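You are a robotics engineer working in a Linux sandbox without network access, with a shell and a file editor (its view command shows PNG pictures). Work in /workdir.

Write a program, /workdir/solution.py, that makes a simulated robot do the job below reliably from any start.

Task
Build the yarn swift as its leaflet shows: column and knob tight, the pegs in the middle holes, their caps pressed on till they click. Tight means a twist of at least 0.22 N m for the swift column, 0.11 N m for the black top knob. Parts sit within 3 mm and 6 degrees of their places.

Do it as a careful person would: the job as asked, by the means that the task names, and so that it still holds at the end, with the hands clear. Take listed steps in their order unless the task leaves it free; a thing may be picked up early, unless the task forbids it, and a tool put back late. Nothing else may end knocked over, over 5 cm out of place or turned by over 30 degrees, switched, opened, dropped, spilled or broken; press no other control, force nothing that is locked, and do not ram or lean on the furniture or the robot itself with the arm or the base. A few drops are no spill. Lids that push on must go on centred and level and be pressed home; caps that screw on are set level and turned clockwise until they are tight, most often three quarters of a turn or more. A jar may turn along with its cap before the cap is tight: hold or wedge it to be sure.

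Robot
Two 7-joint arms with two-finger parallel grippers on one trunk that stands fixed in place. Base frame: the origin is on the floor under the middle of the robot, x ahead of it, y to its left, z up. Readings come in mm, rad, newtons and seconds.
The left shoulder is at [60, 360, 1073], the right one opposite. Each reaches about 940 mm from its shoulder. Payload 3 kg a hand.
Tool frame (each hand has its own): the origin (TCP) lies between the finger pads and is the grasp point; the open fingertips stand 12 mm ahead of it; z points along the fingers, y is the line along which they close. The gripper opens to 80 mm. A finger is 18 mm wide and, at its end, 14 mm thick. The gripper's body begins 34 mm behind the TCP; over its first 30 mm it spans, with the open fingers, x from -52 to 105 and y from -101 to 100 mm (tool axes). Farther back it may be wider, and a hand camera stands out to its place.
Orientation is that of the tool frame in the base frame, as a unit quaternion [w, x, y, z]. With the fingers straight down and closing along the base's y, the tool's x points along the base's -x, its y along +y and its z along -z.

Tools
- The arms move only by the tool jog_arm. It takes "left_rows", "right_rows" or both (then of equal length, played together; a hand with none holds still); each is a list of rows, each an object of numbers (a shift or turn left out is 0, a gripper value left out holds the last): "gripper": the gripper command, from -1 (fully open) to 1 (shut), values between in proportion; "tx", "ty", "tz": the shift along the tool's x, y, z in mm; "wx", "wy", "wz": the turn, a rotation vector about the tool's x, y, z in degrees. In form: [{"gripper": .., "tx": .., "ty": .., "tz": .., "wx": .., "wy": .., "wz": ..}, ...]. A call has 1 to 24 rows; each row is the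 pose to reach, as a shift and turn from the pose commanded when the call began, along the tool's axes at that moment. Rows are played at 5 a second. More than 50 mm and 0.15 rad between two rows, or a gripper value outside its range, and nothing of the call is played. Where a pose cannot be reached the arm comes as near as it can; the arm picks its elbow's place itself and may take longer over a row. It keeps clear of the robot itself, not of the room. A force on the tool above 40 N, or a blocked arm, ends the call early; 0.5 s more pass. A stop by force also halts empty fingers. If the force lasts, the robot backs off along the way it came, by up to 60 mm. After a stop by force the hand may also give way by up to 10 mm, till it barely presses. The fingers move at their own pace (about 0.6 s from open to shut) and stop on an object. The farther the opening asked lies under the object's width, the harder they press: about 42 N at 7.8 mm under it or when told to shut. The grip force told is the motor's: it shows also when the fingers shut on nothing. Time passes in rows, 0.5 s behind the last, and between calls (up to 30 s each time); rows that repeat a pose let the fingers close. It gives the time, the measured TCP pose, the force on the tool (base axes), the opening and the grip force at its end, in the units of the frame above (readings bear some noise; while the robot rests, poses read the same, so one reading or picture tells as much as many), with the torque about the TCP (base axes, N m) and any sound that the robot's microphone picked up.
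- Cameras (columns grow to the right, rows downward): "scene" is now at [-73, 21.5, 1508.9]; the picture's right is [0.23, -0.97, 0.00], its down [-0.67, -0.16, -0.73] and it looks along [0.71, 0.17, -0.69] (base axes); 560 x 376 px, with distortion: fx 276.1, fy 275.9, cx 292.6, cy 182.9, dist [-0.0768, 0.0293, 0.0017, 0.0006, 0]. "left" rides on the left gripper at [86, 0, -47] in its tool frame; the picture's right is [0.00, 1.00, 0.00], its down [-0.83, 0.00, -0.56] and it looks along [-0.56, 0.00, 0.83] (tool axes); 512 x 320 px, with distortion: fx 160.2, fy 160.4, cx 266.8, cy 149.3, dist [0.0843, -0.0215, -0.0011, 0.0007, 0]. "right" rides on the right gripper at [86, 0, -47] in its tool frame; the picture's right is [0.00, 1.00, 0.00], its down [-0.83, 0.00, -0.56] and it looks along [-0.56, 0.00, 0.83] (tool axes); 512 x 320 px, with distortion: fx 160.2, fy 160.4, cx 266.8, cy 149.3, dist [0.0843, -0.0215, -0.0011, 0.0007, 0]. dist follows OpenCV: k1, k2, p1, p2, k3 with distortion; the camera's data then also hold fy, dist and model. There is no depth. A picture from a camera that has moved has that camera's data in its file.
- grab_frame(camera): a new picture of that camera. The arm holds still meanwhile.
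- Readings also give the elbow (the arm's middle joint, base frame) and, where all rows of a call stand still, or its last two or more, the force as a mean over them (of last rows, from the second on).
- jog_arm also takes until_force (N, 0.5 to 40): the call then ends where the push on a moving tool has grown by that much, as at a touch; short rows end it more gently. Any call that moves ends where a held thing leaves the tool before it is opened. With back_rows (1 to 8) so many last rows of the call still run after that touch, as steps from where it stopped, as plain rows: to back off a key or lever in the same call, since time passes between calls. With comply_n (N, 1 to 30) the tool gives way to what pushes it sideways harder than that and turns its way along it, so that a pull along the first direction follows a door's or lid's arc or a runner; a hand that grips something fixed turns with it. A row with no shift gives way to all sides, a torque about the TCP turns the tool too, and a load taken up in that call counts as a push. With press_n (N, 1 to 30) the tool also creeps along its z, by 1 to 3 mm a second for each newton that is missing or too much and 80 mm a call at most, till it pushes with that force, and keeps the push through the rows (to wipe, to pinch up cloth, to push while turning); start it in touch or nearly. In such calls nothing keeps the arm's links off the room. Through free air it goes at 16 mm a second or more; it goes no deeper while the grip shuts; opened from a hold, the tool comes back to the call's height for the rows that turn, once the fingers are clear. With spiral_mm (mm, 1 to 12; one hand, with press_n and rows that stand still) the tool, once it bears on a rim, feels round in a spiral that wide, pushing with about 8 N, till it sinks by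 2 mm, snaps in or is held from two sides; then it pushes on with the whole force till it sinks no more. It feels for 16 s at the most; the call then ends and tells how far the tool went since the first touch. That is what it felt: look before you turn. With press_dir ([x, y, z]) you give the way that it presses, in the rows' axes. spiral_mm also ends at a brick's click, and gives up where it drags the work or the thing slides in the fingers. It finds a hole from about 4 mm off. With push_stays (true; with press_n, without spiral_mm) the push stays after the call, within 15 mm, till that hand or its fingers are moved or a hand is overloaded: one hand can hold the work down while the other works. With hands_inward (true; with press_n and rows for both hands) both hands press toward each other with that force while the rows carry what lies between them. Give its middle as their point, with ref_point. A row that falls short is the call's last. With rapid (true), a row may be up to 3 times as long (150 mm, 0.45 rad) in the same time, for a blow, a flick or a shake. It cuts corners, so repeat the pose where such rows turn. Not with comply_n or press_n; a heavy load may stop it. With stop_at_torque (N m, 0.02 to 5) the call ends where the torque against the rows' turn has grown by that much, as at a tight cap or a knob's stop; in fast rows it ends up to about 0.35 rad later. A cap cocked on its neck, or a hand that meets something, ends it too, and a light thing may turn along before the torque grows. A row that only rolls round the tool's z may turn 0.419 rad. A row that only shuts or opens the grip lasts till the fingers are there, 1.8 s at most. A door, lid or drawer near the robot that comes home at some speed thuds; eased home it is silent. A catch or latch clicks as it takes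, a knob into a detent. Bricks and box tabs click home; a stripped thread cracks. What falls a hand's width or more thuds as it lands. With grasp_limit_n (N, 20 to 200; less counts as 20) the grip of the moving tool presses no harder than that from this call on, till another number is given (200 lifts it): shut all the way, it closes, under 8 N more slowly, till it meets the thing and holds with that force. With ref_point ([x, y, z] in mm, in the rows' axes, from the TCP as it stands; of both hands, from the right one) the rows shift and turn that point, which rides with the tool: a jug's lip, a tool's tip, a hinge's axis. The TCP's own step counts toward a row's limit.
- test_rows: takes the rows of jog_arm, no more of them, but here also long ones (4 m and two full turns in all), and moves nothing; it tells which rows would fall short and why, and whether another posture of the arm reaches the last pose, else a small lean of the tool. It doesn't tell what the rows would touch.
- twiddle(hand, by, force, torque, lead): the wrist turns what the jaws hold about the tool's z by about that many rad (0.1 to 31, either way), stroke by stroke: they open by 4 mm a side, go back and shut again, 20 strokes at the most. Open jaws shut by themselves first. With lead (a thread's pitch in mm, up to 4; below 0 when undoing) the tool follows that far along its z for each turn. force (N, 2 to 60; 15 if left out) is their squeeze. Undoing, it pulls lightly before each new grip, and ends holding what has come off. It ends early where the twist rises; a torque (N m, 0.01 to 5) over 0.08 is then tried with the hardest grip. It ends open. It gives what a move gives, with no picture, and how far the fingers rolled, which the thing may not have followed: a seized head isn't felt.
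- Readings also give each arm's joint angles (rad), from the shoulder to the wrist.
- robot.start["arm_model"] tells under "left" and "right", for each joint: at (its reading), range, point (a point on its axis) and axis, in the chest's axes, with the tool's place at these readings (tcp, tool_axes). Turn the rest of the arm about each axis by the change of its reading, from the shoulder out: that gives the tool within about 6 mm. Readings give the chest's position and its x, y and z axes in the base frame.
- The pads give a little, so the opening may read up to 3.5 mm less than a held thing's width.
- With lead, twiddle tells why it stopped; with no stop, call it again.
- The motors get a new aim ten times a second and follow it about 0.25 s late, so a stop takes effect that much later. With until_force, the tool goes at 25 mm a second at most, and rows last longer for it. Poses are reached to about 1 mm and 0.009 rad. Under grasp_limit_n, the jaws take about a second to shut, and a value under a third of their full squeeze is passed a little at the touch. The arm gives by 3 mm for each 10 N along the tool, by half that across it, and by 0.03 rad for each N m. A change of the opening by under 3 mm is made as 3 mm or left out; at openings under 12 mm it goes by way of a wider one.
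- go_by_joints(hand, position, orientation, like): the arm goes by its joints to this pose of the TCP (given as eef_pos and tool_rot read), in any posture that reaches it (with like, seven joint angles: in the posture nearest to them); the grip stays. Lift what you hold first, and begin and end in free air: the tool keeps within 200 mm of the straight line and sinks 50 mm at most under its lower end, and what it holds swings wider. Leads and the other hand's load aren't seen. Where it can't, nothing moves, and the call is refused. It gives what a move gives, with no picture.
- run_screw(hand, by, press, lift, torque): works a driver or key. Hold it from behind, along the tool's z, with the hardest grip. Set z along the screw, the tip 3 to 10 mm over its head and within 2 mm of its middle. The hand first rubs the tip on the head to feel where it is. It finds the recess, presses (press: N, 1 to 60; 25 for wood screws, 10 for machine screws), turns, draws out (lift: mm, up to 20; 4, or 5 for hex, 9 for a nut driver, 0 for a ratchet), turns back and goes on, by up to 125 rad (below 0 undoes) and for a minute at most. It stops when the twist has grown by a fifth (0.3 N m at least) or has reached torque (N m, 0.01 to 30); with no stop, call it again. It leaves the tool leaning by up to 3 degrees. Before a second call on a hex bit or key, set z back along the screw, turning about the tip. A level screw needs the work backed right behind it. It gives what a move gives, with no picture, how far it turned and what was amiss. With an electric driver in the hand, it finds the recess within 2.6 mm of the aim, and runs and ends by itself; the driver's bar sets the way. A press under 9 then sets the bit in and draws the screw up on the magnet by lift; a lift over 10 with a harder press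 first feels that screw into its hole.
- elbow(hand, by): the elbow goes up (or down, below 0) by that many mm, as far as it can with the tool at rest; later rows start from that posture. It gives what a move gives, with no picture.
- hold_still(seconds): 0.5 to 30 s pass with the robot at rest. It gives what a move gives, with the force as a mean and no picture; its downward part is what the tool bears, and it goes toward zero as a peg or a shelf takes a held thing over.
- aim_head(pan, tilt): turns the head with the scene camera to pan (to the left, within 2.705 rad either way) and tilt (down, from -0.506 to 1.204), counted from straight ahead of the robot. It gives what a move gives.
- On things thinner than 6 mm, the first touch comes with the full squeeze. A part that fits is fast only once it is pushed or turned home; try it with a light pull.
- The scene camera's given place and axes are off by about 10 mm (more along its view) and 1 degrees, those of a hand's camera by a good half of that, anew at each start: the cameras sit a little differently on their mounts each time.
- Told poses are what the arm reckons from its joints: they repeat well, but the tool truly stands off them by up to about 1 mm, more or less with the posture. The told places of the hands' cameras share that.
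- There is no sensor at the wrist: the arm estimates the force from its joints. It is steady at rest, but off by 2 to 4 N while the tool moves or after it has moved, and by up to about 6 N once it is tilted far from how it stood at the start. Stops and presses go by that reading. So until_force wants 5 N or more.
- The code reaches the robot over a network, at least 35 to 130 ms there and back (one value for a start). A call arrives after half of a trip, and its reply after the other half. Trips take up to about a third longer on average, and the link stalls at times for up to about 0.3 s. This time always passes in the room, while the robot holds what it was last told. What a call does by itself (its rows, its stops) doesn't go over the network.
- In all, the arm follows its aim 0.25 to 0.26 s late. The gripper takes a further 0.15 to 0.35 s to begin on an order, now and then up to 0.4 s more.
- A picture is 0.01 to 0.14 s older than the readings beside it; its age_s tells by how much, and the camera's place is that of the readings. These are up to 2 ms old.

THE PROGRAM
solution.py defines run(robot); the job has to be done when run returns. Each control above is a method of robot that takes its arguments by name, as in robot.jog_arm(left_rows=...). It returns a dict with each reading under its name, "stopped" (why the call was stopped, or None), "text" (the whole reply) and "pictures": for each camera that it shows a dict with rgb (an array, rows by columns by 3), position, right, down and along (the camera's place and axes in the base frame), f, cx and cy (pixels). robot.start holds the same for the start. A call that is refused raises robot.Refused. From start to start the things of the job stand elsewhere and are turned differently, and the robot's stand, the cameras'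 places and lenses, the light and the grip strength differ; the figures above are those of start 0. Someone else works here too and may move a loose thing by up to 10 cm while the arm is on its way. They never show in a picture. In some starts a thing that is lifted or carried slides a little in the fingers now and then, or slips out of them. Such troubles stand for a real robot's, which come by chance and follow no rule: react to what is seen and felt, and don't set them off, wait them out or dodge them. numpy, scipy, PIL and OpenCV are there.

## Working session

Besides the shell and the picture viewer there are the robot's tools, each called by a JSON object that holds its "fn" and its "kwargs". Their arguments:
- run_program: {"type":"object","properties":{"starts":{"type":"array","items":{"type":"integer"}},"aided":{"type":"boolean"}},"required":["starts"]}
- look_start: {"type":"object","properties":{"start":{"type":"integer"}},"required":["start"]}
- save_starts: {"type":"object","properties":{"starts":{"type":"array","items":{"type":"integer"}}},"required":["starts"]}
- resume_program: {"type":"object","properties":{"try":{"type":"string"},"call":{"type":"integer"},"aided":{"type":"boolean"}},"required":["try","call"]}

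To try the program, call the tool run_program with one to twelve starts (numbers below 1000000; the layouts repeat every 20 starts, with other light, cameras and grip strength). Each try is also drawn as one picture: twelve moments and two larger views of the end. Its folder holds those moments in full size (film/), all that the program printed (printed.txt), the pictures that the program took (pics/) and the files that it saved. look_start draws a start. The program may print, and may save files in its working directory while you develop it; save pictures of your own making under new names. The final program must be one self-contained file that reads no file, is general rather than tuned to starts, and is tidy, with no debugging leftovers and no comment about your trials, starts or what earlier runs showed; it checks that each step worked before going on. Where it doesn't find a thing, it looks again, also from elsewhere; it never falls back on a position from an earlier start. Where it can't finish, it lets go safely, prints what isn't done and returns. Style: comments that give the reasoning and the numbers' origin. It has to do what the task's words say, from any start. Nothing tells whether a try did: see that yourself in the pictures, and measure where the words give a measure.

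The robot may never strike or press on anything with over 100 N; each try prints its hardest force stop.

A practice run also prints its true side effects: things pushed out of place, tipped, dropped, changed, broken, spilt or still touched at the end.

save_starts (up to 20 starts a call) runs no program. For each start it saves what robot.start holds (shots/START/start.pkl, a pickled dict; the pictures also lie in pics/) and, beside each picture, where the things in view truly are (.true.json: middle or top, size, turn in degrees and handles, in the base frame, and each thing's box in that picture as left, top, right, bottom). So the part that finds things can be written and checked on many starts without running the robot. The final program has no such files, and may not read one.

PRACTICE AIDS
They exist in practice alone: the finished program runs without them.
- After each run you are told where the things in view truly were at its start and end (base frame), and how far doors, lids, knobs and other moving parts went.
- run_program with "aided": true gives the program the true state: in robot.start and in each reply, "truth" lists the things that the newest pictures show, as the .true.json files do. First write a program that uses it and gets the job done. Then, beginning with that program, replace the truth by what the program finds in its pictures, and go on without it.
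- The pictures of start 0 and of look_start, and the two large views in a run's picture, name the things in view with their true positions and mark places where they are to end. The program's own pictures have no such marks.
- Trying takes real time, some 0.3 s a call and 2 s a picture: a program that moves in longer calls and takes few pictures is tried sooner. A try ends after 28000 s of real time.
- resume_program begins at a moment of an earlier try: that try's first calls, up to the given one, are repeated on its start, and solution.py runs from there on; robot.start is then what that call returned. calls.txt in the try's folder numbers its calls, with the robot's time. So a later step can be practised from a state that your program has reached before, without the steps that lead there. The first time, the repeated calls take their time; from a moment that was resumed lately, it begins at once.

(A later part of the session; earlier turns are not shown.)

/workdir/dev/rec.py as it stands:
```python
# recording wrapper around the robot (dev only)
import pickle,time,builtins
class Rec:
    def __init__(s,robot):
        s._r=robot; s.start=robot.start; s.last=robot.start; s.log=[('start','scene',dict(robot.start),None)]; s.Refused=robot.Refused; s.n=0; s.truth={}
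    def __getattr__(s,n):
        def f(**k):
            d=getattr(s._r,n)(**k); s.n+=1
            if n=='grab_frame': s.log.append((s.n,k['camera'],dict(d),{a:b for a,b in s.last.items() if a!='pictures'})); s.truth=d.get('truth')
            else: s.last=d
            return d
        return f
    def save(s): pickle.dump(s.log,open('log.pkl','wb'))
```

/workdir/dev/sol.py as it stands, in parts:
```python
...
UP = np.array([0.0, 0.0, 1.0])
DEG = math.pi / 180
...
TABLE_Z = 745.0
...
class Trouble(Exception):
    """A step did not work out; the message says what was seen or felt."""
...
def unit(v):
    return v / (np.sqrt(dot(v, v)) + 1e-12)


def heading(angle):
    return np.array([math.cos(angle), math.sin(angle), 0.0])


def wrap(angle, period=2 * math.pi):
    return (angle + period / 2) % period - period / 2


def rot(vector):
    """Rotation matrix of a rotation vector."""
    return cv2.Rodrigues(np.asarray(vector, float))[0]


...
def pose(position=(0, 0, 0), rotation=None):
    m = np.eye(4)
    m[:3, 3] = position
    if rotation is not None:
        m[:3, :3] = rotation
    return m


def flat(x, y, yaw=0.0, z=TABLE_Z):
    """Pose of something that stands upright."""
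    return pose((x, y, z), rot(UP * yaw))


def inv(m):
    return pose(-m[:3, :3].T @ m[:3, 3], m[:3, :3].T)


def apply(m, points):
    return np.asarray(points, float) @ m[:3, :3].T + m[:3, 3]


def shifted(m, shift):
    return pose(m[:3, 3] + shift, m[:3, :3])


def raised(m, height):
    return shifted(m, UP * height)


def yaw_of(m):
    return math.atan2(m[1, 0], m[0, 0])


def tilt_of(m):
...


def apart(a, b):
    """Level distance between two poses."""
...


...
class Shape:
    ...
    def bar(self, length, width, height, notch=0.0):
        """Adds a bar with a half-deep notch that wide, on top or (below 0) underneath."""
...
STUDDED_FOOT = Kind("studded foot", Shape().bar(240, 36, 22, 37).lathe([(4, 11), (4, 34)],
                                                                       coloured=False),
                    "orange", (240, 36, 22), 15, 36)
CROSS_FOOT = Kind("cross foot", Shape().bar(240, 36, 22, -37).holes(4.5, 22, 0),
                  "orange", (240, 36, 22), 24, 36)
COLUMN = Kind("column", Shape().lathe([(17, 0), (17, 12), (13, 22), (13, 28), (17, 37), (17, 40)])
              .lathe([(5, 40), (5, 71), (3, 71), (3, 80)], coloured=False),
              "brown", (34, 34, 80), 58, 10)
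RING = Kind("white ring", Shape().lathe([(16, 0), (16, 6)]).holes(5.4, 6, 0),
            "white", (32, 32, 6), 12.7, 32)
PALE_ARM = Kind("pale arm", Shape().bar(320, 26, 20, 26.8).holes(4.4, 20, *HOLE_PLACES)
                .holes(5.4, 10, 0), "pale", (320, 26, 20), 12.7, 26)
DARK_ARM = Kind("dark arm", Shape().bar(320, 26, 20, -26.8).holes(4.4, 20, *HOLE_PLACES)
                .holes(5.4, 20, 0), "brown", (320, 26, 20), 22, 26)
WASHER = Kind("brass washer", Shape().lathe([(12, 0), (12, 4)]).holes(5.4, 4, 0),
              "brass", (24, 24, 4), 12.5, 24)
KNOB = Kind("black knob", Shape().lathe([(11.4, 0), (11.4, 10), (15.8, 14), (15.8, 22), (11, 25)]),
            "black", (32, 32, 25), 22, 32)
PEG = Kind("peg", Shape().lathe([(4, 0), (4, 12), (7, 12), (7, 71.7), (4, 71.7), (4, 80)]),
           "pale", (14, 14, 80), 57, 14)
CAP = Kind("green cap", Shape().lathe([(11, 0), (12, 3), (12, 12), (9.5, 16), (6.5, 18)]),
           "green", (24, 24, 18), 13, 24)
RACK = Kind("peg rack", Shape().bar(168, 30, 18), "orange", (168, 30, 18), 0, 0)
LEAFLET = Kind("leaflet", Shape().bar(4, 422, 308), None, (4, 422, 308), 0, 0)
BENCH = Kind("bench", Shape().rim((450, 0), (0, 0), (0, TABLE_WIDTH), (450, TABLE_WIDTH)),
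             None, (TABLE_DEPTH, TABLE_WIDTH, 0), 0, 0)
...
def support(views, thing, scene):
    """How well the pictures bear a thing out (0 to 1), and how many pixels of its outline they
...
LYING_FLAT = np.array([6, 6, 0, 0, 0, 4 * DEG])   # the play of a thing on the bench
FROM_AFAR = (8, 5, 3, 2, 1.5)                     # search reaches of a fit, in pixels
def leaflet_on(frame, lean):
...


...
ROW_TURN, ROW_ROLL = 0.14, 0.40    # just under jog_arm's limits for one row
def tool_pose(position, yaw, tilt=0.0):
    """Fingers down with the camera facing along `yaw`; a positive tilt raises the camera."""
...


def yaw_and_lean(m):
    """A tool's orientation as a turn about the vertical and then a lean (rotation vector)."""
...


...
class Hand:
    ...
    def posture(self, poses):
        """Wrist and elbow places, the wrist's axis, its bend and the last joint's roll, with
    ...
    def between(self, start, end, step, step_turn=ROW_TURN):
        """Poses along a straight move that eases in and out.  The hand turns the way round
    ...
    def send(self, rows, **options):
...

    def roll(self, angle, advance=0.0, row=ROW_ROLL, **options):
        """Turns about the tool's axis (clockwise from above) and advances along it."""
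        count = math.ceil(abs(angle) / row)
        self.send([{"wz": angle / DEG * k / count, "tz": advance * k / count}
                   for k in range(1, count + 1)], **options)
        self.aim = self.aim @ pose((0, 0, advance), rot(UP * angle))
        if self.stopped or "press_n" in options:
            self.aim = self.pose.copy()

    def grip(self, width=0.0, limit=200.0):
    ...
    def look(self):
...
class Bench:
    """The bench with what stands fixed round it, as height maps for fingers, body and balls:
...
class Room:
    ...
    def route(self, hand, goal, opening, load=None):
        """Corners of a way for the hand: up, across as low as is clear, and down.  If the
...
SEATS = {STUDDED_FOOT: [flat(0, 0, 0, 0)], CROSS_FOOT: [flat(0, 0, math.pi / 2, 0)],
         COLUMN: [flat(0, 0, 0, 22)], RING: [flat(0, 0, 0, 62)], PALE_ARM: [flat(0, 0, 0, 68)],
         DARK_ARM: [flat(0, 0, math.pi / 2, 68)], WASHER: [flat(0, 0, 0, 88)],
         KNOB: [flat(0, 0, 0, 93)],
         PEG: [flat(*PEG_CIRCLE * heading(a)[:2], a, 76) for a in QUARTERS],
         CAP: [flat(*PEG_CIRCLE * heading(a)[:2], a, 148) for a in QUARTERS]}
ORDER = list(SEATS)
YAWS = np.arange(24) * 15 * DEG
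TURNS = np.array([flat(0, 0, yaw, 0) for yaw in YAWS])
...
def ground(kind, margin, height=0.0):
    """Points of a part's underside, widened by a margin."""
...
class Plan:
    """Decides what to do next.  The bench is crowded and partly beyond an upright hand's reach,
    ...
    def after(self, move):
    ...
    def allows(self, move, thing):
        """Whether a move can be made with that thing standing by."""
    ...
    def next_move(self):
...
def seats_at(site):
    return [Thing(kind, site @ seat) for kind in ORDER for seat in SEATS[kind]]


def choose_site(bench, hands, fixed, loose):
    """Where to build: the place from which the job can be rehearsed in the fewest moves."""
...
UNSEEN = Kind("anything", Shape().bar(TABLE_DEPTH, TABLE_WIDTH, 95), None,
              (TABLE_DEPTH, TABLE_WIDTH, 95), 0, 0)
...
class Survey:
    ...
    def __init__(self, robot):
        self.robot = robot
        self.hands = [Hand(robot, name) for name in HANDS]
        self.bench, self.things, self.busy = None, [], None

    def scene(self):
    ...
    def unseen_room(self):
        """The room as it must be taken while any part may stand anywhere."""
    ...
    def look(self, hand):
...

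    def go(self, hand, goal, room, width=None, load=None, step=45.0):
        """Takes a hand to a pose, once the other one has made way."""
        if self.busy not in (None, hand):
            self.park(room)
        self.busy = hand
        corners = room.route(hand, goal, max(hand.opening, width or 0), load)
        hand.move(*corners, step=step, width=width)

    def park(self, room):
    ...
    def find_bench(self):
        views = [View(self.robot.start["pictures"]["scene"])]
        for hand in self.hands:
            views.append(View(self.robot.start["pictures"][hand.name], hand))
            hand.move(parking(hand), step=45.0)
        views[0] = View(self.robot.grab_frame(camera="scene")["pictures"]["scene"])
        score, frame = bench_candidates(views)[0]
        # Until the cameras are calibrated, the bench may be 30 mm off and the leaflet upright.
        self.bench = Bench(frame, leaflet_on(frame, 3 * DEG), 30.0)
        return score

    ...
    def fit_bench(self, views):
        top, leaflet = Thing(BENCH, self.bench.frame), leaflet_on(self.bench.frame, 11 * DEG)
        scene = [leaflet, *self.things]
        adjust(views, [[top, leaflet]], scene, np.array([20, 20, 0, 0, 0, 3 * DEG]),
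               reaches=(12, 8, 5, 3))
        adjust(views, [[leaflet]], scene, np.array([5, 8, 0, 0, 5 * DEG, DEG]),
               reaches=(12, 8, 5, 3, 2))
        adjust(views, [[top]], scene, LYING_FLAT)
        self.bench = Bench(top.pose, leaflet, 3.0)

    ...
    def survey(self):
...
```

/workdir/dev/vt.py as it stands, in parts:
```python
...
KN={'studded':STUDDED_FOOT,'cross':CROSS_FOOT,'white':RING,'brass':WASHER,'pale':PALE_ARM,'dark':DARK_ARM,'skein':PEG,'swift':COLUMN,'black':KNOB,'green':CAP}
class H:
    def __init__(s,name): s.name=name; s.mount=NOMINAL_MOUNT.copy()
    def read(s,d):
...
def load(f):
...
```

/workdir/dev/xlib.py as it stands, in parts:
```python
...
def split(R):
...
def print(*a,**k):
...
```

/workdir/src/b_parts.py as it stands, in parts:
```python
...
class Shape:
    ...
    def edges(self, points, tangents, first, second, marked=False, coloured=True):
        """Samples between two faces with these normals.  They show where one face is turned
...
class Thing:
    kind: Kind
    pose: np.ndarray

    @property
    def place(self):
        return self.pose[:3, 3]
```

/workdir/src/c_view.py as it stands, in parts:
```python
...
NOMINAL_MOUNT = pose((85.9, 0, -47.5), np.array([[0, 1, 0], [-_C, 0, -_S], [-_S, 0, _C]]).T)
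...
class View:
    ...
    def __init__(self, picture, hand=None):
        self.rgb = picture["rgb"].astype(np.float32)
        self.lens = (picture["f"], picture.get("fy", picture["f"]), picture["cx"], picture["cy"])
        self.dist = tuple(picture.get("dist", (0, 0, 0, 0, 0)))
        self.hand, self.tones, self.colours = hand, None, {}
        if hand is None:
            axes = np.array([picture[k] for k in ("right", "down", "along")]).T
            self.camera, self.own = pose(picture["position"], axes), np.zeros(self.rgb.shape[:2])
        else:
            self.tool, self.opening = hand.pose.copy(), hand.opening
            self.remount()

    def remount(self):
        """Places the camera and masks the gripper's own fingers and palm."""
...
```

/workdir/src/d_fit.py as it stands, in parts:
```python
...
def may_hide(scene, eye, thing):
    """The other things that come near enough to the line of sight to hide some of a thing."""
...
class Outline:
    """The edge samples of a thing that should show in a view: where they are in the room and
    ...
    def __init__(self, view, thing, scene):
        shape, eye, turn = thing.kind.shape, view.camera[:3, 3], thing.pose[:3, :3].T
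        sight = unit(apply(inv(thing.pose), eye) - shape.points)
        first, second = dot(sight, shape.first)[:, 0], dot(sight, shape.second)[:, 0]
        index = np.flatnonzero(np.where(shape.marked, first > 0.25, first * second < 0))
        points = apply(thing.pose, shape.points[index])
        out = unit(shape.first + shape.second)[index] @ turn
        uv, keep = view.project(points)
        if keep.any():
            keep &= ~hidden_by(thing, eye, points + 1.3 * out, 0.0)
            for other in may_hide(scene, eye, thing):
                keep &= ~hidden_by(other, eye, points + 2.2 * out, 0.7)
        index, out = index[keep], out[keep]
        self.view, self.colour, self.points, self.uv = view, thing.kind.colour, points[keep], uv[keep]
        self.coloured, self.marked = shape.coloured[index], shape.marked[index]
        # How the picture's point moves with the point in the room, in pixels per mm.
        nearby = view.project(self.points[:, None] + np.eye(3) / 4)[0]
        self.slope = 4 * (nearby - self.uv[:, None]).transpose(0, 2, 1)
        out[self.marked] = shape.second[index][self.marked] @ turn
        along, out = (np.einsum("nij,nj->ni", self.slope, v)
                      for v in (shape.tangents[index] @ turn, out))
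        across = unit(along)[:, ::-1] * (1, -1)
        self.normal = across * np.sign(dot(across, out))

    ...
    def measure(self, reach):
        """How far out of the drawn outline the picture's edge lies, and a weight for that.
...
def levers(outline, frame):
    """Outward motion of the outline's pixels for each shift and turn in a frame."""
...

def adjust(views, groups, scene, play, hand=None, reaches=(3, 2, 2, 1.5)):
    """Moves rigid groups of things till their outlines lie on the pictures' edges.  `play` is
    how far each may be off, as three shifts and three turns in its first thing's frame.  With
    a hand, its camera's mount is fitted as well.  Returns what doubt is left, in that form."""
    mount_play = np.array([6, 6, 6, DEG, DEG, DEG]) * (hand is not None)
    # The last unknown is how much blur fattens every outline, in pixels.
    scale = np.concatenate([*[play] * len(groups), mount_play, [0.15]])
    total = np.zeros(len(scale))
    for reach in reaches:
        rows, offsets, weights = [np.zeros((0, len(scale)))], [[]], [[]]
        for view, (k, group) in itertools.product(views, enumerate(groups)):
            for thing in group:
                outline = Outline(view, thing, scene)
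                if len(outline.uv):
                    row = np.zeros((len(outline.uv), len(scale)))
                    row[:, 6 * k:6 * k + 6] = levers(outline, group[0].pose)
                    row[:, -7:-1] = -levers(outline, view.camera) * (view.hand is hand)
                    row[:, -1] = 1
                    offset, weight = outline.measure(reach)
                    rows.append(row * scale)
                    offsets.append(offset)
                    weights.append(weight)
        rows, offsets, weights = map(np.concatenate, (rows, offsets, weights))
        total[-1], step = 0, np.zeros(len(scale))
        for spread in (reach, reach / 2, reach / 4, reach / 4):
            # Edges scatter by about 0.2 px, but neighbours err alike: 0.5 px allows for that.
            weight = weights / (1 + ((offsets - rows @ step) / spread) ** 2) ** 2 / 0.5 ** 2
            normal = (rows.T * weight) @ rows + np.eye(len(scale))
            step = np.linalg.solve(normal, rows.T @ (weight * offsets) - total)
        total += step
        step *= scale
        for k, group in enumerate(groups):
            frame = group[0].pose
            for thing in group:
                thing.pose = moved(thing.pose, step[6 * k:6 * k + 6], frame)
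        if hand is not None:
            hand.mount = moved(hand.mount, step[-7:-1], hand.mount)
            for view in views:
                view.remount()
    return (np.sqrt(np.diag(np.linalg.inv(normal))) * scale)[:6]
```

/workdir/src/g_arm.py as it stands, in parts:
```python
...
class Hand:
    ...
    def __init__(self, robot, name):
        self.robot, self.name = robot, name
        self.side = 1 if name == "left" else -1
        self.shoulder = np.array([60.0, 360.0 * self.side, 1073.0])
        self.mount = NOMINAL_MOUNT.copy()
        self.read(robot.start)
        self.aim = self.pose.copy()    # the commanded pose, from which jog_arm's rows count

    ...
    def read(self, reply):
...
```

```bash
cd /workdir && free -m; cat /sys/fs/cgroup/memory.max 2>/dev/null; python3 - <<'E'
import re
p='src/b_parts.py'; s=open(p).read()
s=s.replace('''    kind: Kind
    pose: np.ndarray

    @property
    def place''','''    kind: Kind
    pose: np.ndarray
    present: bool = True    # False for a seat that is still empty

    @property
    def place''')
open(p,'w').write(s)
p='src/d_fit.py'; s=open(p).read()
s=s.replace("for other in may_hide(scene, eye, thing):","for other in may_hide(scene + view.load, eye, thing):")
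old=s[s.index("def adjust("):s.index("        rows, offsets, weights = map(")]
new='''def adjust(views, groups, scene, play, hand=None, reaches=(3, 2, 2, 1.5)):
    """Moves rigid groups of things till their outlines lie on the pictures' edges.  `play` is
    how far each may be off, as three shifts and three turns in its first thing's frame; groups
    may lie within each other.  With a hand, its camera's mount is fitted as well."""
    mount_play = np.array([6, 6, 6, DEG, DEG, DEG]) * (hand is not None)
    # The last unknown is how much blur fattens every outline, in pixels.
    scale = np.concatenate([*np.broadcast_to(play, (len(groups), 6)), mount_play, [0.15]])
    things = [thing for thing in dict.fromkeys(itertools.chain(*groups)) if thing.present]
    total = np.zeros(len(scale))
    for reach in reaches:
        rows, offsets, weights = [np.zeros((0, len(scale)))], [[]], [[]]
        for view, thing in itertools.product(views, things):
            outline = Outline(view, thing, scene)
            if len(outline.uv):
                row = np.ones((len(outline.uv), len(scale)))
                for k, group in enumerate(groups):
                    row[:, 6 * k:6 * k + 6] = levers(outline, group[0].pose) if thing in group else 0
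                row[:, -7:-1] = -levers(outline, view.camera) * (view.hand is hand)
                offset, weight = outline.measure(reach)
                rows.append(row * scale)
                offsets.append(offset)
                weights.append(weight)
'''
s=s.replace(old,new)
s=s.replace("    return (np.sqrt(np.diag(np.linalg.inv(normal))) * scale)[:6]\n","")
open(p,'w').write(s)
p='src/c_view.py'; s=open(p).read()
s=s.replace("self.hand, self.tones, self.colours = hand, None, {}","self.hand, self.tones, self.colours, self.load = hand, None, {}, []")
s=s.replace("""            self.tool, self.opening = hand.pose.copy(), hand.opening
""","""            self.tool, self.opening = hand.pose.copy(), hand.opening
            if hand.load:
                self.load = [Thing(hand.load.kind, self.tool @ hand.load.pose)]
""")
open(p,'w').write(s)
p='src/g_arm.py'; s=open(p).read()
s=s.replace("""        self.mount = NOMINAL_MOUNT.copy()
""","""        self.mount = NOMINAL_MOUNT.copy()
        self.load = None               # the part that it holds, posed in the tool's frame
""")
open(p,'w').write(s)
p='dev/vt.py'; s=open(p).read()
s=s.replace("s.mount=NOMINAL_MOUNT.copy()","s.mount=NOMINAL_MOUNT.copy(); s.load=None")
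open(p,'w').write(s)
E
grep -n "Heard\|heard" -r runs/02[0-3]*/out.txt | head -8; python3 - <<'E'
import pickle,glob
L=pickle.load(open(glob.glob('/workdir/runs/026*141')[0]+'/log.pkl','rb'))
print(L[2][3]['text']); print(L[2][2]['truth'][:2]); print(L[2][2]['text'][:600])
E
```

```text
               total        used        free      shared  buff/cache   available
Mem:            3984         249        3841          13          36        3735
Swap:              0           0           0
runs/022_start6/out.txt:15:[17] cap t=803.2 p=[705.  152.6 894.1] yaw=-0.23 tau=[-0.   -0.23] F=[1.7, 0.3, 14.3] T=[-0.05, 0.11, 0.04] op=22.9 gf=24.1 heard: snap stops so far: 2, the hardest at 40 N
time_s: 16.0
left_eef_pos: [360.1, 469.4, 1040.1]
left_tool_rot: [0.0, 0.0, 1.0, 0.0]
left_ft_force: [-0.6, 0.0, -1.5]
left_wrist_torque: [0.12, 0.0, 0.17]
left_opening: 80.1
left_grip_force: 0.1
left_joint angles: [-0.14, -0.721, -0.208, 2.796, -0.157, 1.061, -0.218]
left_elbow: [-89.0, 355.9, 1363.8]
right_eef_pos: [900.5, -85.6, 779.2]
right_tool_rot: [-0.057, 0.932, 0.164, 0.319]
right_ft_force: [0.7, 0.7, 0.7]
right_wrist_torque: [-0.06, 0.27, -0.05]
right_opening: 0.0
right_grip_force: 33.8
right_joint angles: [0.295, 1.422, 0.042, 0.752, -0.01, 0.309, -3.194]
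right_elbow: [370.0, -262.0, 1038.1]
right joints allow a turn about the tool's z of: [5.585, -0.524]
chest position: [-0.1, -0.1, 1073.0]
chest axes: [[1.0, 0.0, 0.0], [0.0, 1.0, 0.0], [0.0, 0.0, 1.0]]
head pan, tilt: [0.384, 0.597]
[{'name': 'studded swift foot', 'centre': [696.0, 176.0, 762.0], 'size': [240.0, 36.0, 34.0], 'yaw': -91.0, 'tilt': 0, 'foot_top_z': [745.0, 779.0]}, {'name': 'cross foot', 'centre': [674.0, 4.0, 756.0], 'size': [240.0, 36.0, 22.0], 'yaw': -4.0, 'tilt': 0, 'foot_top_z': [745.0, 767.0]}]
taken
```

```bash
cd /workdir && git init -q . 2>/dev/null; printf 'runs\nshots\nview\npics\nstart0\n*.pkl\n__pycache__\n' > .gitignore
cat > src/j_swift.py <<'E'


# ---------------------------------------------------------------------------- the swift

# What each part sits on, and how far it can shift and turn there: the holes and notches are
# about 0.8 wider than what goes in them, and the arms spin and rock on the ring.
BEARERS = {CROSS_FOOT: [STUDDED_FOOT], COLUMN: [STUDDED_FOOT], RING: [COLUMN], PALE_ARM: [COLUMN],
           DARK_ARM: [PALE_ARM], WASHER: [COLUMN], KNOB: [COLUMN], PEG: [PALE_ARM, DARK_ARM],
           CAP: [PEG]}
PLAY = {kind: np.array([0.3, 0.3, 0.2, 0, 0, 0]) for kind in ORDER} | {
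    STUDDED_FOOT: np.array([4, 4, 0.3, 0, 0, 3 * DEG]),
    CROSS_FOOT: np.array([0.3, 0.3, 0.2, 0, 0, DEG]),
    PALE_ARM: np.array([0.3, 0.3, 0.3, DEG, DEG, 4 * DEG]),
    DARK_ARM: np.array([0.2, 0.2, 0.2, 0, 0.5 * DEG, DEG]),
    PEG: np.array([0.3, 0.3, 0.3, 2 * DEG, 2 * DEG, 0])}


class Swift:
    """All seats of the swift, filled or not, each riding on the part that bears it."""

    def __init__(self, site):
        self.parts = seats_at(site)
        self.foot, self.bearer, self.offset = self.parts[0], {}, {}
        for part in self.parts[1:]:
            offsets = {other: apply(inv(other.pose), part.place) for other in self.parts
                       if other.kind in BEARERS[part.kind]}
            bearer = min(offsets, key=lambda other: np.abs(offsets[other][:2]) @ (1, 2))
            self.bearer[part], self.offset[part] = bearer, offsets[bearer]

    def part(self, kind):
        return next(part for part in self.parts if part.kind is kind)

    def built(self):
        return [part for part in self.parts if part.present]

    def empty_seats(self):
        return [part for part in self.parts if not part.present]

    def with_riders(self, part):
        return [part] + [rider for other in self.parts if self.bearer.get(other) is part
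                         for rider in self.with_riders(other)]

    def move(self, part, new_pose):
        change = new_pose @ inv(part.pose)
        for rider in self.with_riders(part):
            rider.pose = change @ rider.pose

    def settle(self):
        """Puts each part in the middle of its play; only turns and the pegs' leans are kept."""
        self.move(self.foot, flat(*self.foot.place[:2], yaw_of(self.foot.pose)))
        for part, bearer in self.bearer.items():
            turn = inv(bearer.pose) @ part.pose
            turn = turn[:3, :3] if part.kind is PEG else rot(UP * yaw_of(turn))
            self.move(part, bearer.pose @ pose(self.offset[part], turn))

    def fit(self, views, scene, reaches=(5, 3, 2, 1.5), looser=0.0):
        self.settle()
        built = self.built()
        adjust(views, [self.with_riders(part) for part in built], scene,
               [PLAY[part.kind] + looser for part in built], reaches=reaches)

    def askew(self):
        """How far the arms are turned from lying along the feet."""
        return wrap(yaw_of(self.part(PALE_ARM).pose) - yaw_of(self.foot.pose), math.pi / 2)
E
git mv -k src/j_survey.py src/k_survey.py 2>/dev/null || true; [ -f src/j_survey.py ] && mv src/j_survey.py src/k_survey.py
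python3 - <<'E'
p='src/i_plan.py'; s=open(p).read()
s=s.replace("return [Thing(kind, site @ seat) for kind in ORDER for seat in SEATS[kind]]","return [Thing(kind, site @ seat, False) for kind in ORDER for seat in SEATS[kind]]")
open(p,'w').write(s)
p='src/k_survey.py'; s=open(p).read()
s=s.replace("leaflet_on(frame, 3 * DEG), 30.0)","leaflet_on(frame, 3 * DEG), 15.0)").replace("Bench(top.pose, leaflet, 3.0)","Bench(top.pose, leaflet, 2.0)")
s=s.replace('''    def go(self, hand, goal, room, width=None, load=None, step=45.0):''','''    def go(self, hand, goal, room, width=None):''')
s=s.replace('''        corners = room.route(hand, goal, max(hand.opening, width or 0), load)
        hand.move(*corners, step=step, width=width)
''','''        load = apply(hand.load.pose, ground(hand.load.kind, 0)) if hand.load else None
        first, *corners = room.route(hand, goal, max(hand.opening, width or 0), load)
        # The fingers only move once they are clear of everything.
        if apart(first, hand.aim) + abs(first[2, 3] - hand.aim[2, 3]) > 1:
            hand.move(first)
        hand.move(*corners, width=width)
''')
s=s.replace("self.bench, self.things, self.busy = None, [], None","self.bench, self.things, self.busy = None, [], None")
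open(p,'w').write(s)
E
cat > src/l_skills.py <<'E'


# ---------------------------------------------------------------------------- handling parts

HIGH = 135.0       # an empty hand looks round from here, over any part that stands on the bench
HOVER = 14.0       # over a part's first contact; this clears the spindle's thread, 9 long
BLOCKED = 1.3      # the arm gives 0.3 mm per N, so this lag behind the aim means about 4 N
TOUCH = 12.0       # N, well over the 6 N by which the arm's force reading can be off
# Heights over its seat where a part first meets the swift and where the fingers let it go.
ENTRIES = {CROSS_FOOT: (23, 11), COLUMN: (12, 5), RING: (31, 0.5), PALE_ARM: (25, 0.5),
           DARK_ARM: (20, 11), WASHER: (5, 0.5), KNOB: (9, 6), PEG: (12, -1), CAP: (8, 2)}


class Changed(Trouble):
    """Things don't lie as was planned for, but it is known how they do."""


def upright(thing, height):
    """The pose of a thing as if it stood straight, through its axis at that height."""
    return flat(*apply(thing.pose, (0, 0, height))[:2], yaw_of(thing.pose), thing.place[2])


def holding(hand, part_pose, near):
    """The tool's pose that puts its load at a pose, as near to another as symmetry allows."""
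    tool = part_pose @ inv(hand.load.pose)
    turn = yaw_and_lean(near)[0] - yaw_and_lean(tool)[0]
    if hand.load.kind.is_bar:
        turn = round(turn / math.pi) * math.pi
    return part_pose @ flat(0, 0, turn, 0) @ inv(hand.load.pose)


class Handler(Survey):
    """Takes parts, moves them about the bench and sets them into their seats."""

    def __init__(self, robot):
        super().__init__(robot)
        self.swift = None

    def loose(self):
        return [t for t in self.things if t.kind is not RACK and t not in self.swift.parts]

    def shows(self, views, thing):
        """Whether the pictures bear a thing out, or at least don't speak against it."""
        score, seen = support(views, thing, self.scene())
        return seen < 30 or score > 0.15

    def refit(self, views, thing, reaches=FROM_AFAR):
        """Corrects a loose thing's pose, or raises Trouble if it isn't there."""
        groups, play = [[thing]], LYING_FLAT
        if thing.kind is PEG:
            pegs = [t for t in self.loose() if t.kind is PEG]
            groups = [[t for t in self.things if t.kind is RACK] + pegs] + [[peg] for peg in pegs]
            play = [LYING_FLAT] + [PLAY[PEG]] * len(pegs)
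        adjust(views, groups, self.scene(), play, reaches=reaches)
        if support(views, thing, self.scene())[0] < 0.15:
            raise Trouble(f"the {thing.kind.name} isn't where it was")

    def refit_swift(self, views, **options):
        self.swift.fit(views, self.scene(), **options)
        for part in self.swift.built():
            if not self.shows(views, part):
                raise Trouble(f"the {part.kind.name} doesn't show on the swift")

    def look_round(self, hand):
        """A picture, and a check that the loose parts in it still lie where they did."""
        views = [self.look(hand)]
        for thing in self.loose():
            known = thing.pose
            adjust(views, [[thing]], self.scene(), LYING_FLAT / 2, reaches=(3, 2))
            there, thing.pose = self.shows(views, thing), known
            if not there:
                raise Trouble(f"the {thing.kind.name} isn't where it was")
        return views

    def approach(self, move):
        """Brings the open hand to the start of a move, looking twice on the way down."""
        hand, thing, kind = move.hand, move.thing, move.thing.kind
        planned = move.start
        grip = inv(upright(thing, kind.grip_height)) @ planned
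        self.go(hand, raised(planned, TABLE_Z + HIGH - planned[2, 3]), self.unseen_room(),
                move.opening)
        self.refit(self.look_round(hand), thing)
        for hover in (max(25, kind.size[2] - kind.grip_height + 22), 0):
            move.start = upright(thing, kind.grip_height) @ grip
            if apart(move.start, planned) > 3:
                raise Changed(f"the {kind.name} lies a little elsewhere")
            if hover:
                hand.move(raised(move.start, hover), step=25)
                self.refit([self.look(hand)], thing, (3, 2, 1.5))
        if not hand.glide(move.start, 5, until_force=TOUCH):
            raise Trouble(f"the fingers met something at the {kind.name}")

    def take(self, move):
        hand, thing = move.hand, move.thing
        self.approach(move)
        hand.grip()
        if not hand.holds(thing.kind):
            raise Trouble(f"the fingers closed to {hand.opening:.0f} mm on the {thing.kind.name}")
        standing = upright(thing, thing.kind.grip_height)
        in_hand = inv(move.start) @ standing
        in_hand[:3, 3] = apply(inv(hand.pose), standing[:3, 3]) * (1, 0, 1)
        hand.load = Thing(thing.kind, in_hand)
        self.things.remove(thing)
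        # Slowly at first: a peg has to come straight out of the rack.
        hand.move(raised(hand.aim, 20), step=7)

    def look_at_load(self, hand):
        """A picture, from which the load's pose in the fingers is corrected."""
        kind = hand.load.kind
        if not hand.holds(kind):
            raise Trouble(f"the {kind.name} slipped out of the fingers")
        view = self.look(hand)
        # It can only slide and swing between the pads, in the tool's x and z.
        pivot = Thing(kind, view.tool, False)
        adjust([view], [[pivot, *view.load]], self.scene(),
               np.array([1.5, 0.3, 0.7, 0.3 * DEG, DEG, 0.5 * DEG * kind.is_bar]),
               reaches=(5, 3, 2, 1.5))
        hand.load.pose = inv(view.tool) @ view.load[0].pose
        return view

    def let_go(self, hand, thing, opening):
        hand.grip(opening)
        hand.load, thing.present = None, True
        self.things.append(thing)

    def withdraw(self, hand, thing):
        """Lifts the open hand off a thing and looks back at it."""
        hand.move(raised(hand.aim, max(35, thing.kind.size[2] - thing.kind.grip_height + 22)),
                  step=15)
        return [self.look(hand)]

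    def set_down(self, move):
        hand, target = move.hand, move.target
        end = raised(holding(hand, target.pose, move.end), 0)
        self.go(hand, raised(end, 20), self.room())
        self.look_at_load(hand)
        end = holding(hand, target.pose, move.end)
        hand.glide(raised(end, -0.5), 4, until_force=TOUCH)
        if hand.pose[2, 3] > end[2, 3] + 4:
            raise Trouble(f"the {target.kind.name} met something on its way down")
        self.let_go(hand, target, move.opening)
        return self.withdraw(hand, target)

    def carry(self, move):
        self.take(move)
        self.refit(self.set_down(move), move.target)

    def slide(self, move):
        """The fingertips press on a bar with about 8 N; they grip it better than the bench does."""
        hand, thing = move.hand, move.thing
        self.approach(move)
        way = move.way()
        pressed = raised(way @ inv(way[0]) @ move.start, -3.5)
        arrived = hand.play([pressed[0], pressed[0], *pressed, pressed[-1]])
        thing.pose = upright(Thing(thing.kind, hand.pose @ inv(move.start) @ way[0]), 0)
        thing.pose[2, 3] = TABLE_Z
        if not arrived:
            raise Trouble(f"the {thing.kind.name} met something as it slid")
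        hand.move(raised(hand.aim, 70), step=20)
        self.refit([self.look(hand)], thing, (12, *FROM_AFAR))

    def line_up(self, hand, seat, near):
        """Brings the load over its seat.  Returns the tool's pose at their first contact.  The
        load hides much of the seat, so that is seen from the side first; the last picture shows
        both, so that the camera's and the arm's own errors cancel."""
        def contact():
            entry = apply(seat.pose, (0, 0, ENTRIES[seat.kind][0]))
            return holding(hand, flat(*entry[:2], yaw_of(seat.pose), entry[2]), near)

        room, load = self.room(), apply(hand.load.pose, ground(seat.kind, 0))
        sides = raised(contact(), HOVER + 20) @ np.array([pose((0, y, 0)) for y in (50, -50, 0)])
        clear = room.clear(hand, sides, hand.opening, 3.0, 5.0, load) | [False, False, True]
        self.go(hand, sides[clear][0], room)
        views = [self.look_at_load(hand)]
        self.refit_swift(views)
        hand.move(raised(contact(), HOVER + 20), raised(contact(), HOVER), step=15)
        views.append(self.look_at_load(hand))
        self.refit_swift(views, reaches=(3, 2, 1.5))
        return contact()

    def feel_in(self, hand, contact, depths, searches):
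        """Lowers the load past its first contact.  Where it bears on a rim, it is led round
        under that light push till it drops in.  Returns whether it got down."""
        hand.move(raised(contact, 2), step=5)
        for depth in depths:
            goal = raised(contact, -depth)
            hand.glide(goal, 1.5)
            for search in searches:
                if hand.lag() > BLOCKED:
                    hand.play([shifted(goal, shift) for shift in search] + [goal] * 2)
            if hand.lag() > BLOCKED:
                return False
        return True

    def insert(self, hand, seat, near):
        """Sets the load into its seat, as far as the fingers take it."""
        first, last = ENTRIES[seat.kind]
        depth = first - last
        circles = [[radius * heading(k * math.pi / 4) for k in range(10)] for radius in (1, 1.7, 2.5)]
        for attempt in range(4):
            contact = self.line_up(hand, seat, near)
            if seat.kind is PEG:
                # The arm rocks 8 mm under a peg that misses, and circles would only spin it.
                out = unit((seat.place - self.swift.foot.place) * (1, 1, 0))
                depths, searches = [11], [[k * out for k in (1, -1, 2, -2)]]
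            else:
                depths, searches = [d for d in (2.5, 5, 7.5) if d < depth + 1], circles
            if self.feel_in(hand, contact, depths, searches):
                hand.glide(raised(contact, -depth), 4, until_force=TOUCH)
                if hand.pose[2, 3] < contact[2, 3] - depth + 2.5:
                    return
            hand.move(raised(contact, HOVER), step=5)
        raise Trouble(f"the {seat.kind.name} didn't go onto its seat")
E
cat > src/m_build.py <<'E'


# ---------------------------------------------------------------------------- building

STROKE = 270 * DEG
# Pitch, turns from where the part rests on its thread, and the twist to be felt at the end.
# That lies 0.08 N m over the task's limit, three times the scatter of an averaged reading.
THREADS = {COLUMN: (1.25, 4.0, 0.30), KNOB: (1.0, 6.0, 0.19)}


class Builder(Handler):
    """The leaflet's steps."""

    def sweep(self, hand, part, height, opening):
        """The longest clockwise turn that the hand can make over a part: its first pose and its
        angle."""
        poses = flat(*part.place[:2], 0, part.place[2]) @ TURNS @ tool_pose((0, 0, height), 0)
        poses = poses[np.argsort(-hand.side * hand.posture(poses).roll)]
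        good = self.room(part).clear(hand, poses, opening)
        runs = [list(run) for ok, run in itertools.groupby(range(len(poses)), good.take) if ok]
        run = max(runs, key=len, default=[])
        if len(run) < 3:
            raise Trouble(f"there is no room to turn the {part.kind.name}")
        return poses[run[0]], min((len(run) - 1) * YAWS[1], STROKE)

    def run_down(self, hand, part):
        """Screws a part, which the hand still holds, to a quarter turn short of its seat."""
        kind, home = part.kind, self.swift.offset[part].copy()
        pitch, turns, _ = THREADS[kind]
        opening, left = kind.grip_width + 10, (turns - 0.25) * 2 * math.pi
        rise = turns * pitch
        while left > 0.1:
            self.swift.offset[part] = home + rise * UP
            self.swift.settle()
            start, angle = self.sweep(hand, part, kind.grip_height, opening)
            if not hand.holds(kind):
                hand.roll_to(start)
                self.refit_swift([self.look(hand)])
                hand.move(shifted(start, (part.place - start[:3, 3]) * (1, 1, 0)))
                hand.grip(limit=20)
            angle = min(angle, left)
            advance = pitch * angle / (2 * math.pi)
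            hand.roll(angle, advance)
            hand.grip(opening)
            left, rise = left - angle, rise - advance
        self.swift.offset[part] = home
        self.swift.settle()

    def tighten(self, hand, part):
        """Turns on in small steps till the twist is there.  The limited grip is the clutch that
        saves the thread.  The column's thin spindle would slip too soon, so that is taken by its
        rim, with the palm on the spindle pressing the feet down against turning along."""
        kind = part.kind
        height, width, press = (46, 34, 8.5) if kind is COLUMN else (kind.grip_height, 32, 0)
        for _ in range(3):
            start, angle = self.sweep(hand, part, height, width + 10)
            hand.move(raised(hand.aim, max(start[2, 3] + 4 - hand.aim[2, 3], 0)), width=width + 10)
            hand.roll_to(raised(start, 4))
            self.refit_swift([self.look(hand)])
            start = shifted(start, (part.place - start[:3, 3]) * (1, 1, 0))
            hand.move(raised(start, 4), step=5)
            hand.glide(raised(start, -press), 2)
            hand.grip(limit=25 if kind is COLUMN else 20)
            for _ in range(int(angle / (6 * DEG))):
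                hand.roll(6 * DEG)
                if hand.twist > 0.12 and hand.mean_twist() > THREADS[kind][2]:
                    hand.grip(width + 10)
                    return
            hand.grip(width + 10)
        raise Trouble(f"the {kind.name} doesn't get tight")

    def press_home(self, hand, bar):
        """A lapping bar was let go half way down, and may have caught: the fingertips, on either
        side of the stud or spindle, push it flush."""
        flush = tool_pose(apply(bar.pose, (0, 0, bar.kind.size[2] + 12)), yaw_and_lean(hand.aim)[0])
        hand.move(raised(flush, 16), step=8)
        hand.grip(17)
        hand.glide(raised(flush, -3.5), 3)
        if hand.pose[2, 3] > flush[2, 3] + 1.5:
            raise Trouble(f"the {bar.kind.name} doesn't go flush")

    def click_on(self, hand):
        """Pushes the held cap down till it is heard to snap, which takes about 14 N."""
        for _ in range(14):
            hand.glide(raised(hand.aim, -2), 1)
            if "heard:" in hand.text or hand.lag() > 7:
                break
        heard = "heard:" in hand.text
        hand.glide(raised(hand.aim, max(hand.lag() - 0.5, 0)), 2)
        if not heard:
            raise Trouble("a cap didn't click")

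    def swing_back(self, hand):
        """Turns the arms back over the feet by the peg or cap that the hand holds."""
        askew = self.swift.askew()
        if abs(askew) > 2 * DEG:
            axis = pose(self.swift.part(COLUMN).place)
            count = math.ceil(abs(askew) / (2 * DEG))
            swings = [axis @ flat(0, 0, -askew * k / count, 0) @ inv(axis) for k in range(count + 1)]
            hand.play([pose((swing @ hand.aim)[:3, 3], hand.aim[:3, :3]) for swing in swings])
            arm = self.swift.part(PALE_ARM)
            self.swift.move(arm, swings[-1] @ arm.pose)

    def mount(self, move):
        hand, seat, kind = move.hand, move.target, move.thing.kind
        if kind is STUDDED_FOOT:
            self.take(move)
            self.refit_swift(self.set_down(move))
            return
        near = move.end
        if kind in THREADS:
            near = self.sweep(hand, seat, kind.grip_height, kind.grip_width + 10)[0]
        self.take(move)
        self.insert(hand, seat, near)
        if kind is CAP:
            self.click_on(hand)
        if kind in (PEG, CAP):
            self.swing_back(hand)
        if kind in THREADS:
            hand.load, seat.present = None, True
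            self.things.append(seat)
            self.run_down(hand, seat)
            self.tighten(hand, seat)
        else:
            self.let_go(hand, seat, move.opening)
        if kind in (CROSS_FOOT, DARK_ARM):
            self.press_home(hand, seat)
        self.refit_swift(self.withdraw(hand, seat))

    def plan(self):
        loose = self.loose()
        fixed = [thing for thing in self.things if thing not in loose]
        return Plan(self.bench, self.hands, fixed, loose, self.swift.empty_seats())

    def prepare(self):
        views, missing = self.survey()
        rack = [thing for thing in self.things if thing.kind is RACK]
        loose = [thing for thing in self.things if thing.kind is not RACK]
        self.swift = Swift(choose_site(self.bench, self.hands, rack, loose))

    def step(self):
        move = self.plan().next_move()
        try:
            {"mount": self.mount, "carry": self.carry, "slide": self.slide}[move.how](move)
        except Changed:
            pass
E
python3 - <<'E'
p='src/g_arm.py'; s=open(p).read()
s=s.replace('''    def roll(self, angle, advance=0.0, row=ROW_ROLL, **options):
        """Turns about the tool's axis (clockwise from above) and advances along it."""
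        count = math.ceil(abs(angle) / row)
        self.send([{"wz": angle / DEG * k / count, "tz": advance * k / count}
                   for k in range(1, count + 1)], **options)
        self.aim = self.aim @ pose((0, 0, advance), rot(UP * angle))
        if self.stopped or "press_n" in options:
            self.aim = self.pose.copy()
''','''    def glide(self, goal, step, **options):
        """A slow, straight move that may end against something."""
        return self.play(self.between(self.aim, goal, step) + [goal], **options)

    def lag(self):
        """How far the hand is held up over its aim."""
        return self.pose[2, 3] - self.aim[2, 3]

    def roll(self, angle, advance=0.0):
        """Turns about the tool's axis (clockwise from above) and advances along it."""
        count = max(math.ceil(abs(angle) / ROW_ROLL), 1)
        self.send([{"wz": angle / DEG * k / count, "tz": advance * k / count}
                   for k in range(1, count + 1)])
        self.aim = self.aim @ pose((0, 0, advance), rot(UP * angle))
        if self.stopped:
            self.aim = self.pose.copy()
            raise Trouble(f"the {self.name} hand was stopped: {self.stopped}")

    def roll_to(self, goal):
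        """Goes to an upright pose that differs from the present one mostly by a roll."""
        rolls = self.posture(np.array([self.aim, goal])).roll
        self.roll(self.side * (rolls[0] - rolls[1]))
        self.move(goal, step=5)

    def mean_twist(self, count=8):
        """The torque against a clockwise turn; single readings scatter by 0.06 N m."""
        twists = []
        for _ in range(count):
            self.read(self.robot.hold_still(seconds=0.5))
            twists.append(self.twist)
        return np.mean(twists)

    def holds(self, kind):
        """The pads give, so a held part reads up to 3.5 mm narrower than it is."""
        return -4 < self.opening - kind.grip_width < 2
''')
open(p,'w').write(s)
p='src/a_head.py'; s=open(p).read()
s=s.replace('''    return pose(m[:3, 3] + shift, m[:3, :3])''','''    return pose(shift) @ m''')
open(p,'w').write(s)
E
cat > dev/drive.py <<'E'
# dev driver: runs the real Builder with logging, state dumps and truth comparisons
import sys,os,time,pickle,traceback,io
sys.path.insert(0,'/workdir/dev')
from vt import *
import sol
from rec import Rec
from xlib import print
KINDS={k.name:k for k in [*KN.values(),RACK,LEAFLET,BENCH,UNSEEN]}
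class P(pickle.Pickler):
    def persistent_id(s,o):
        if isinstance(o,Kind): return o.name
        if isinstance(o,Rec): return 'robot'
def dump(o,f): 
    with open(f,'wb') as h: P(h).dump(o)
def undump(f,r=None):
    class U(pickle.Unpickler):
        def persistent_load(s,i): return r if i=='robot' else KINDS[i]
    return U(open(f,'rb')).load()
def f1(v): return '['+' '.join('%.1f'%x for x in v)+']'
def truth_of(r,kind,place):
    T=[t for t in r.truth or [] if KN.get(t['name'].split()[0]) is kind]
    if not T: return None
    t=min(T,key=lambda t:math.dist(t['centre'][:2],place[:2]))
    return t
def cmp(r,th):
    t=truth_of(r,th.kind,th.place)
    if t is None: return th.kind.name[:5]+' -'
    c=apply(th.pose,(0,0,th.kind.size[2]/2))
    s='%s d%s'%(th.kind.name[:5],f1([c[0]-t['centre'][0],c[1]-t['centre'][1],th.place[2]-t['foot_top_z'][0]]))
    if th.kind.is_bar: s+=' y%.1f'%(wrap(yaw_of(th.pose)-t['yaw']*DEG,math.pi)/DEG)
    if t['tilt'] or tilt_of(th.pose)>DEG: s+=' t%.0f/%s'%(tilt_of(th.pose)/DEG,t['tilt'])
    return s
def show(B,m):
    f=lambda p:'%d,%d'%tuple((inv(B.frame)@p)[:2,3])
    return '%s %s %s t%d %s>%s'%(m.hand.name[0],m.how,m.thing.kind.name,round(180-tilt_of(m.start)/DEG),f(m.thing.pose),f(m.target.pose))
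def wrapm(cls,name,before=None,after=None):
    f=getattr(cls,name)
    def g(s,*a,**k):
        if before: before(s,*a,**k)
        out=f(s,*a,**k)
        if after: after(s,out,*a,**k)
        return out
    setattr(cls,name,g)
VERB=set()
def instrument(r):
    for n in ('mount','carry','slide'): wrapm(Builder,n,before=lambda s,m:print('#%d t=%.0f'%(r.n,r.last['time_s']),show(s.bench,m)))
    sup=lambda s,v,t:'%.2f/%d'%support(v,t,s.scene())
    wrapm(Builder,'refit',after=lambda s,o,v,t,*a:'fit' in VERB and print('   refit',cmp(r,t),sup(s,v,t)))
    wrapm(Builder,'refit_swift',after=lambda s,o,v,**k:'fit' in VERB and print('   swift',' '.join(cmp(r,t)+' '+sup(s,v,t) for t in s.swift.built()[-3:])))
    def lal(s,v,h):
        t=v.load[0]; 'fit' in VERB and print('   load',cmp(r,t),'in hand',f1(h.load.pose[:3,3]),sup(s,[v],t))
    wrapm(Builder,'look_at_load',after=lal)
    def lu(s,c,h,seat,near):
        b=s.swift.bearer[seat]; v=Thing(h.load.kind,h.pose@h.load.pose)
        a,t=truth_of(r,v.kind,v.place),truth_of(r,(b if b.kind in(PEG,PALE_ARM,DARK_ARM,STUDDED_FOOT) and seat.kind is not DARK_ARM else s.swift.part(COLUMN)).kind,b.place)
        if a and t:
            goal=np.array(t['centre'][:2])
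            if seat.kind is PEG:
                d=heading(t['yaw']*DEG)[:2]; goal=goal+115*d*np.sign(d@(seat.place[:2]-goal))
            e=np.r_[np.array(a['centre'][:2])+(c[:2,3]-h.pose[:2,3])-goal,0]
            print('   aim error (tool xy)',f1((e@c[:3,:3])[:2]),'tilts',a['tilt'],t['tilt'],'elbow',f1(h.elbow-h.posture(h.pose).elbow))
    wrapm(Builder,'line_up',after=lu)
    wrapm(Hand,'glide',after=lambda s,o,g,st,**k:'feel' in VERB and print('     glide z %.1f lag %.1f F%s op %.1f'%(s.pose[2,3]-745,s.lag(),f1(s.force),s.opening),(s.stopped or '')[:30],[l for l in s.text.split('\n') if 'heard' in l] or ''))
    wrapm(Builder,'feel_in',before=lambda s,*a:setattr(s,'_n',r.n),after=lambda s,o,h,c,d,se:print('   feel_in',o,'searches',r.n-s._n-1-len(d)))
    wrapm(Hand,'mean_twist',after=lambda s,o,*a:print('     mean twist %.2f'%o))
    wrapm(Hand,'roll',after=lambda s,o,a,adv=0:'feel' in VERB and a>0 and print('     roll %.0f tw %.2f lag %.1f op %.1f'%(a/DEG,s.twist,s.lag(),s.opening)))
def drive(robot,state=None,verb=(),most=60,pics=True):
    r=Rec(robot); VERB.update(verb); instrument(r)
    try:
        if state:
            B,r.n=undump(state,r)
        else:
            B=Builder(r); t0=time.process_time(); B.prepare(); s=inv(B.bench.frame)@B.swift.foot.pose
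            print('prepared cpu %.0f'%(time.process_time()-t0),len(B.things),'things; site',f1([*s[:2,3],yaw_of(s)/DEG]))
        for _ in range(most):
            if not B.swift.empty_seats(): break
            dump((B,r.n),'state_%d.pkl'%r.n); B.step()
        B.park(B.room()); print('END #%d t=%.0f'%(r.n,r.last['time_s']))
    except Exception: 
        print('#%d'%r.n,traceback.format_exc()[-900:]); dump((B,r.n),'state_fail.pkl')
    if pics: r.save()
E
cat > solution.py <<'E'
import sys
sys.path.insert(0,'/workdir/dev')
from drive import drive
def run(robot): drive(robot,verb=('fit','feel'))
E
sh dev/build.sh && cd dev && python3 -c "import drive" && cat o.sh; cd ..; git add -A >/dev/null; git commit -qm wip
```

```text
d=$(ls -d /workdir/runs/*/ | tail -1); echo $d; cut -c1-${1:-500} $d/out.txt | sed 's/stops so far: [0-9]*, the hardest at [0-9]* N//' | tr '\n' '~' | sed 's/~    T / | /g; s/studded swift foot/SF/g; s/swift column/COL/g; s/\.0\([], ]\)/\1/g' | tr '~' '\n'; cat $d/printed.txt | tail -8; tail -1 $d/calls.txtbash: git: command not found
bash: git: command not found
```

{"fn": "run_program", "kwargs": {"starts": [146], "aided": true}}

```text
start 146: the program ran to its end; ended at 96 s after 42 calls; force stops 0; side effects: ys foot is still touched; picture: runs/027_start146/film.png
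truly, at the start (base frame, mm): studded swift foot middle [621.0, 244.0, 762.0], turned -112.0 degrees; cross foot middle [651.0, 46.0, 756.0], turned 2.0 degrees; white bearing ring middle [751.0, 173.0, 748.0], turned 9.0 degrees; brass washer middle [523.0, 150.0, 747.0], turned -179.0 degrees; pale swift arm middle [665.0, 400.0, 755.0], turned 0.0 degrees; dark swift arm middle [648.0, 452.0, 755.0], turned -4.0 degrees; skein peg middle [532.0, -7.0, 791.0], turned -90.0 degrees; skein peg middle [574.0, -7.0, 791.0], turned -90.0 degrees; skein peg middle [616.0, -7.0, 791.0], turned -90.0 degrees; skein peg middle [658.0, -7.0, 791.0], turned -90.0 degrees; swift column middle [786.0, 314.0, 785.0], turned -133.0 degrees; black top knob middle [758.0, 235.0, 757.0], turned -28.0 degrees; green peg cap middle [517.0, 228.0, 754.0], turned -42.0 degrees; green peg cap middle [516.0, -65.0, 754.0], turned -82.0 degrees; green peg cap middle [769.0, -75.0, 754.0], turned 59.0 degrees; green peg cap middle [818.0, -96.0, 754.0], turned -134.0 degrees
truly, at the end (base frame, mm): studded swift foot middle [621.0, 244.0, 762.0], turned -112.0 degrees; cross foot middle [669.0, 62.0, 758.0], turned 3.0 degrees; white bearing ring middle [751.0, 173.0, 748.0], turned 9.0 degrees; brass washer middle [523.0, 150.0, 747.0], turned -179.0 degrees; pale swift arm middle [665.0, 400.0, 755.0], turned 0.0 degrees; dark swift arm middle [648.0, 452.0, 755.0], turned -4.0 degrees; skein peg middle [532.0, -7.0, 791.0], turned -90.0 degrees; skein peg middle [574.0, -7.0, 791.0], turned -90.0 degrees; skein peg middle [616.0, -7.0, 791.0], turned -90.0 degrees; skein peg middle [658.0, -7.0, 791.0], turned -90.0 degrees; swift column middle [786.0, 314.0, 785.0], turned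 -133.0 degrees; green peg cap middle [517.0, 228.0, 754.0], turned -42.0 degrees; green peg cap middle [516.0, -65.0, 754.0], turned -82.0 degrees; green peg cap middle [769.0, -75.0, 754.0], turned 59.0 degrees; green peg cap middle [818.0, -96.0, 754.0], turned -134.0 degrees; peg block middle [595.0, -7.0, 754.0], turned -90.0 degrees
```

```bash
cd /workdir && rm -f .gitignore; cat > dev/o.sh <<'E'
d=$(ls -d /workdir/runs/*${1}/ | tail -1); echo $d; cut -c1-260 $d/out.txt; tail -8 $d/printed.txt; tail -1 $d/calls.txt
E
sh dev/o.sh
```

```text
/workdir/runs/027_start146/
prepared cpu 27 17 things; site [180.0 320.0 45.0]
#33 t=60 l slide cross foot t15 185,170>209,209
   refit cross d[-0.1 -0.9 0.0] y-0.1 0.16/63
   refit cross d[-0.7 -3.2 0.0] y-2.0 0.25/159
     glide z 36.9 lag -0.0 F[1.0 0.6 1.2] op 64.0  
#41 /sol.py", line 1795, in slide
    hand.move(raised(hand.aim, 70), step=20)
    ~~~~~~~~~^^^^^^^^^^^^^^^^^^^^^^^^^^^^^^^
  File "/workdir/dev/sol.py", line 852, in move
    if not self.play(poses, width, **options):
           ~~~~~~~~~^^^^^^^^^^^^^^^^^^^^^^^^^
  File "/workdir/dev/sol.py", line 833, in play
    self.send(rows, **options)
    ~~~~~~~~~^^^^^^^^^^^^^^^^^
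  File "/workdir/dev/sol.py", line 820, in send
    self.read(self.robot.jog_arm(**{self.name + "_rows": rows}, **options))
              ~~~~~~~~~~~~~~~~~~^^^^^^^^^^^^^^^^^^^^^^^^^^^^^^^^^^^^^^^^^^
  File "/workdir/dev/rec.py", line 8, in f
    d=getattr(s._r,n)(**k); s.n+=1
           ~~~~~~~~~~~~^^
Refused: row 1 steps farther than a row can; nothing moved

41 95.9 s jog_arm
```

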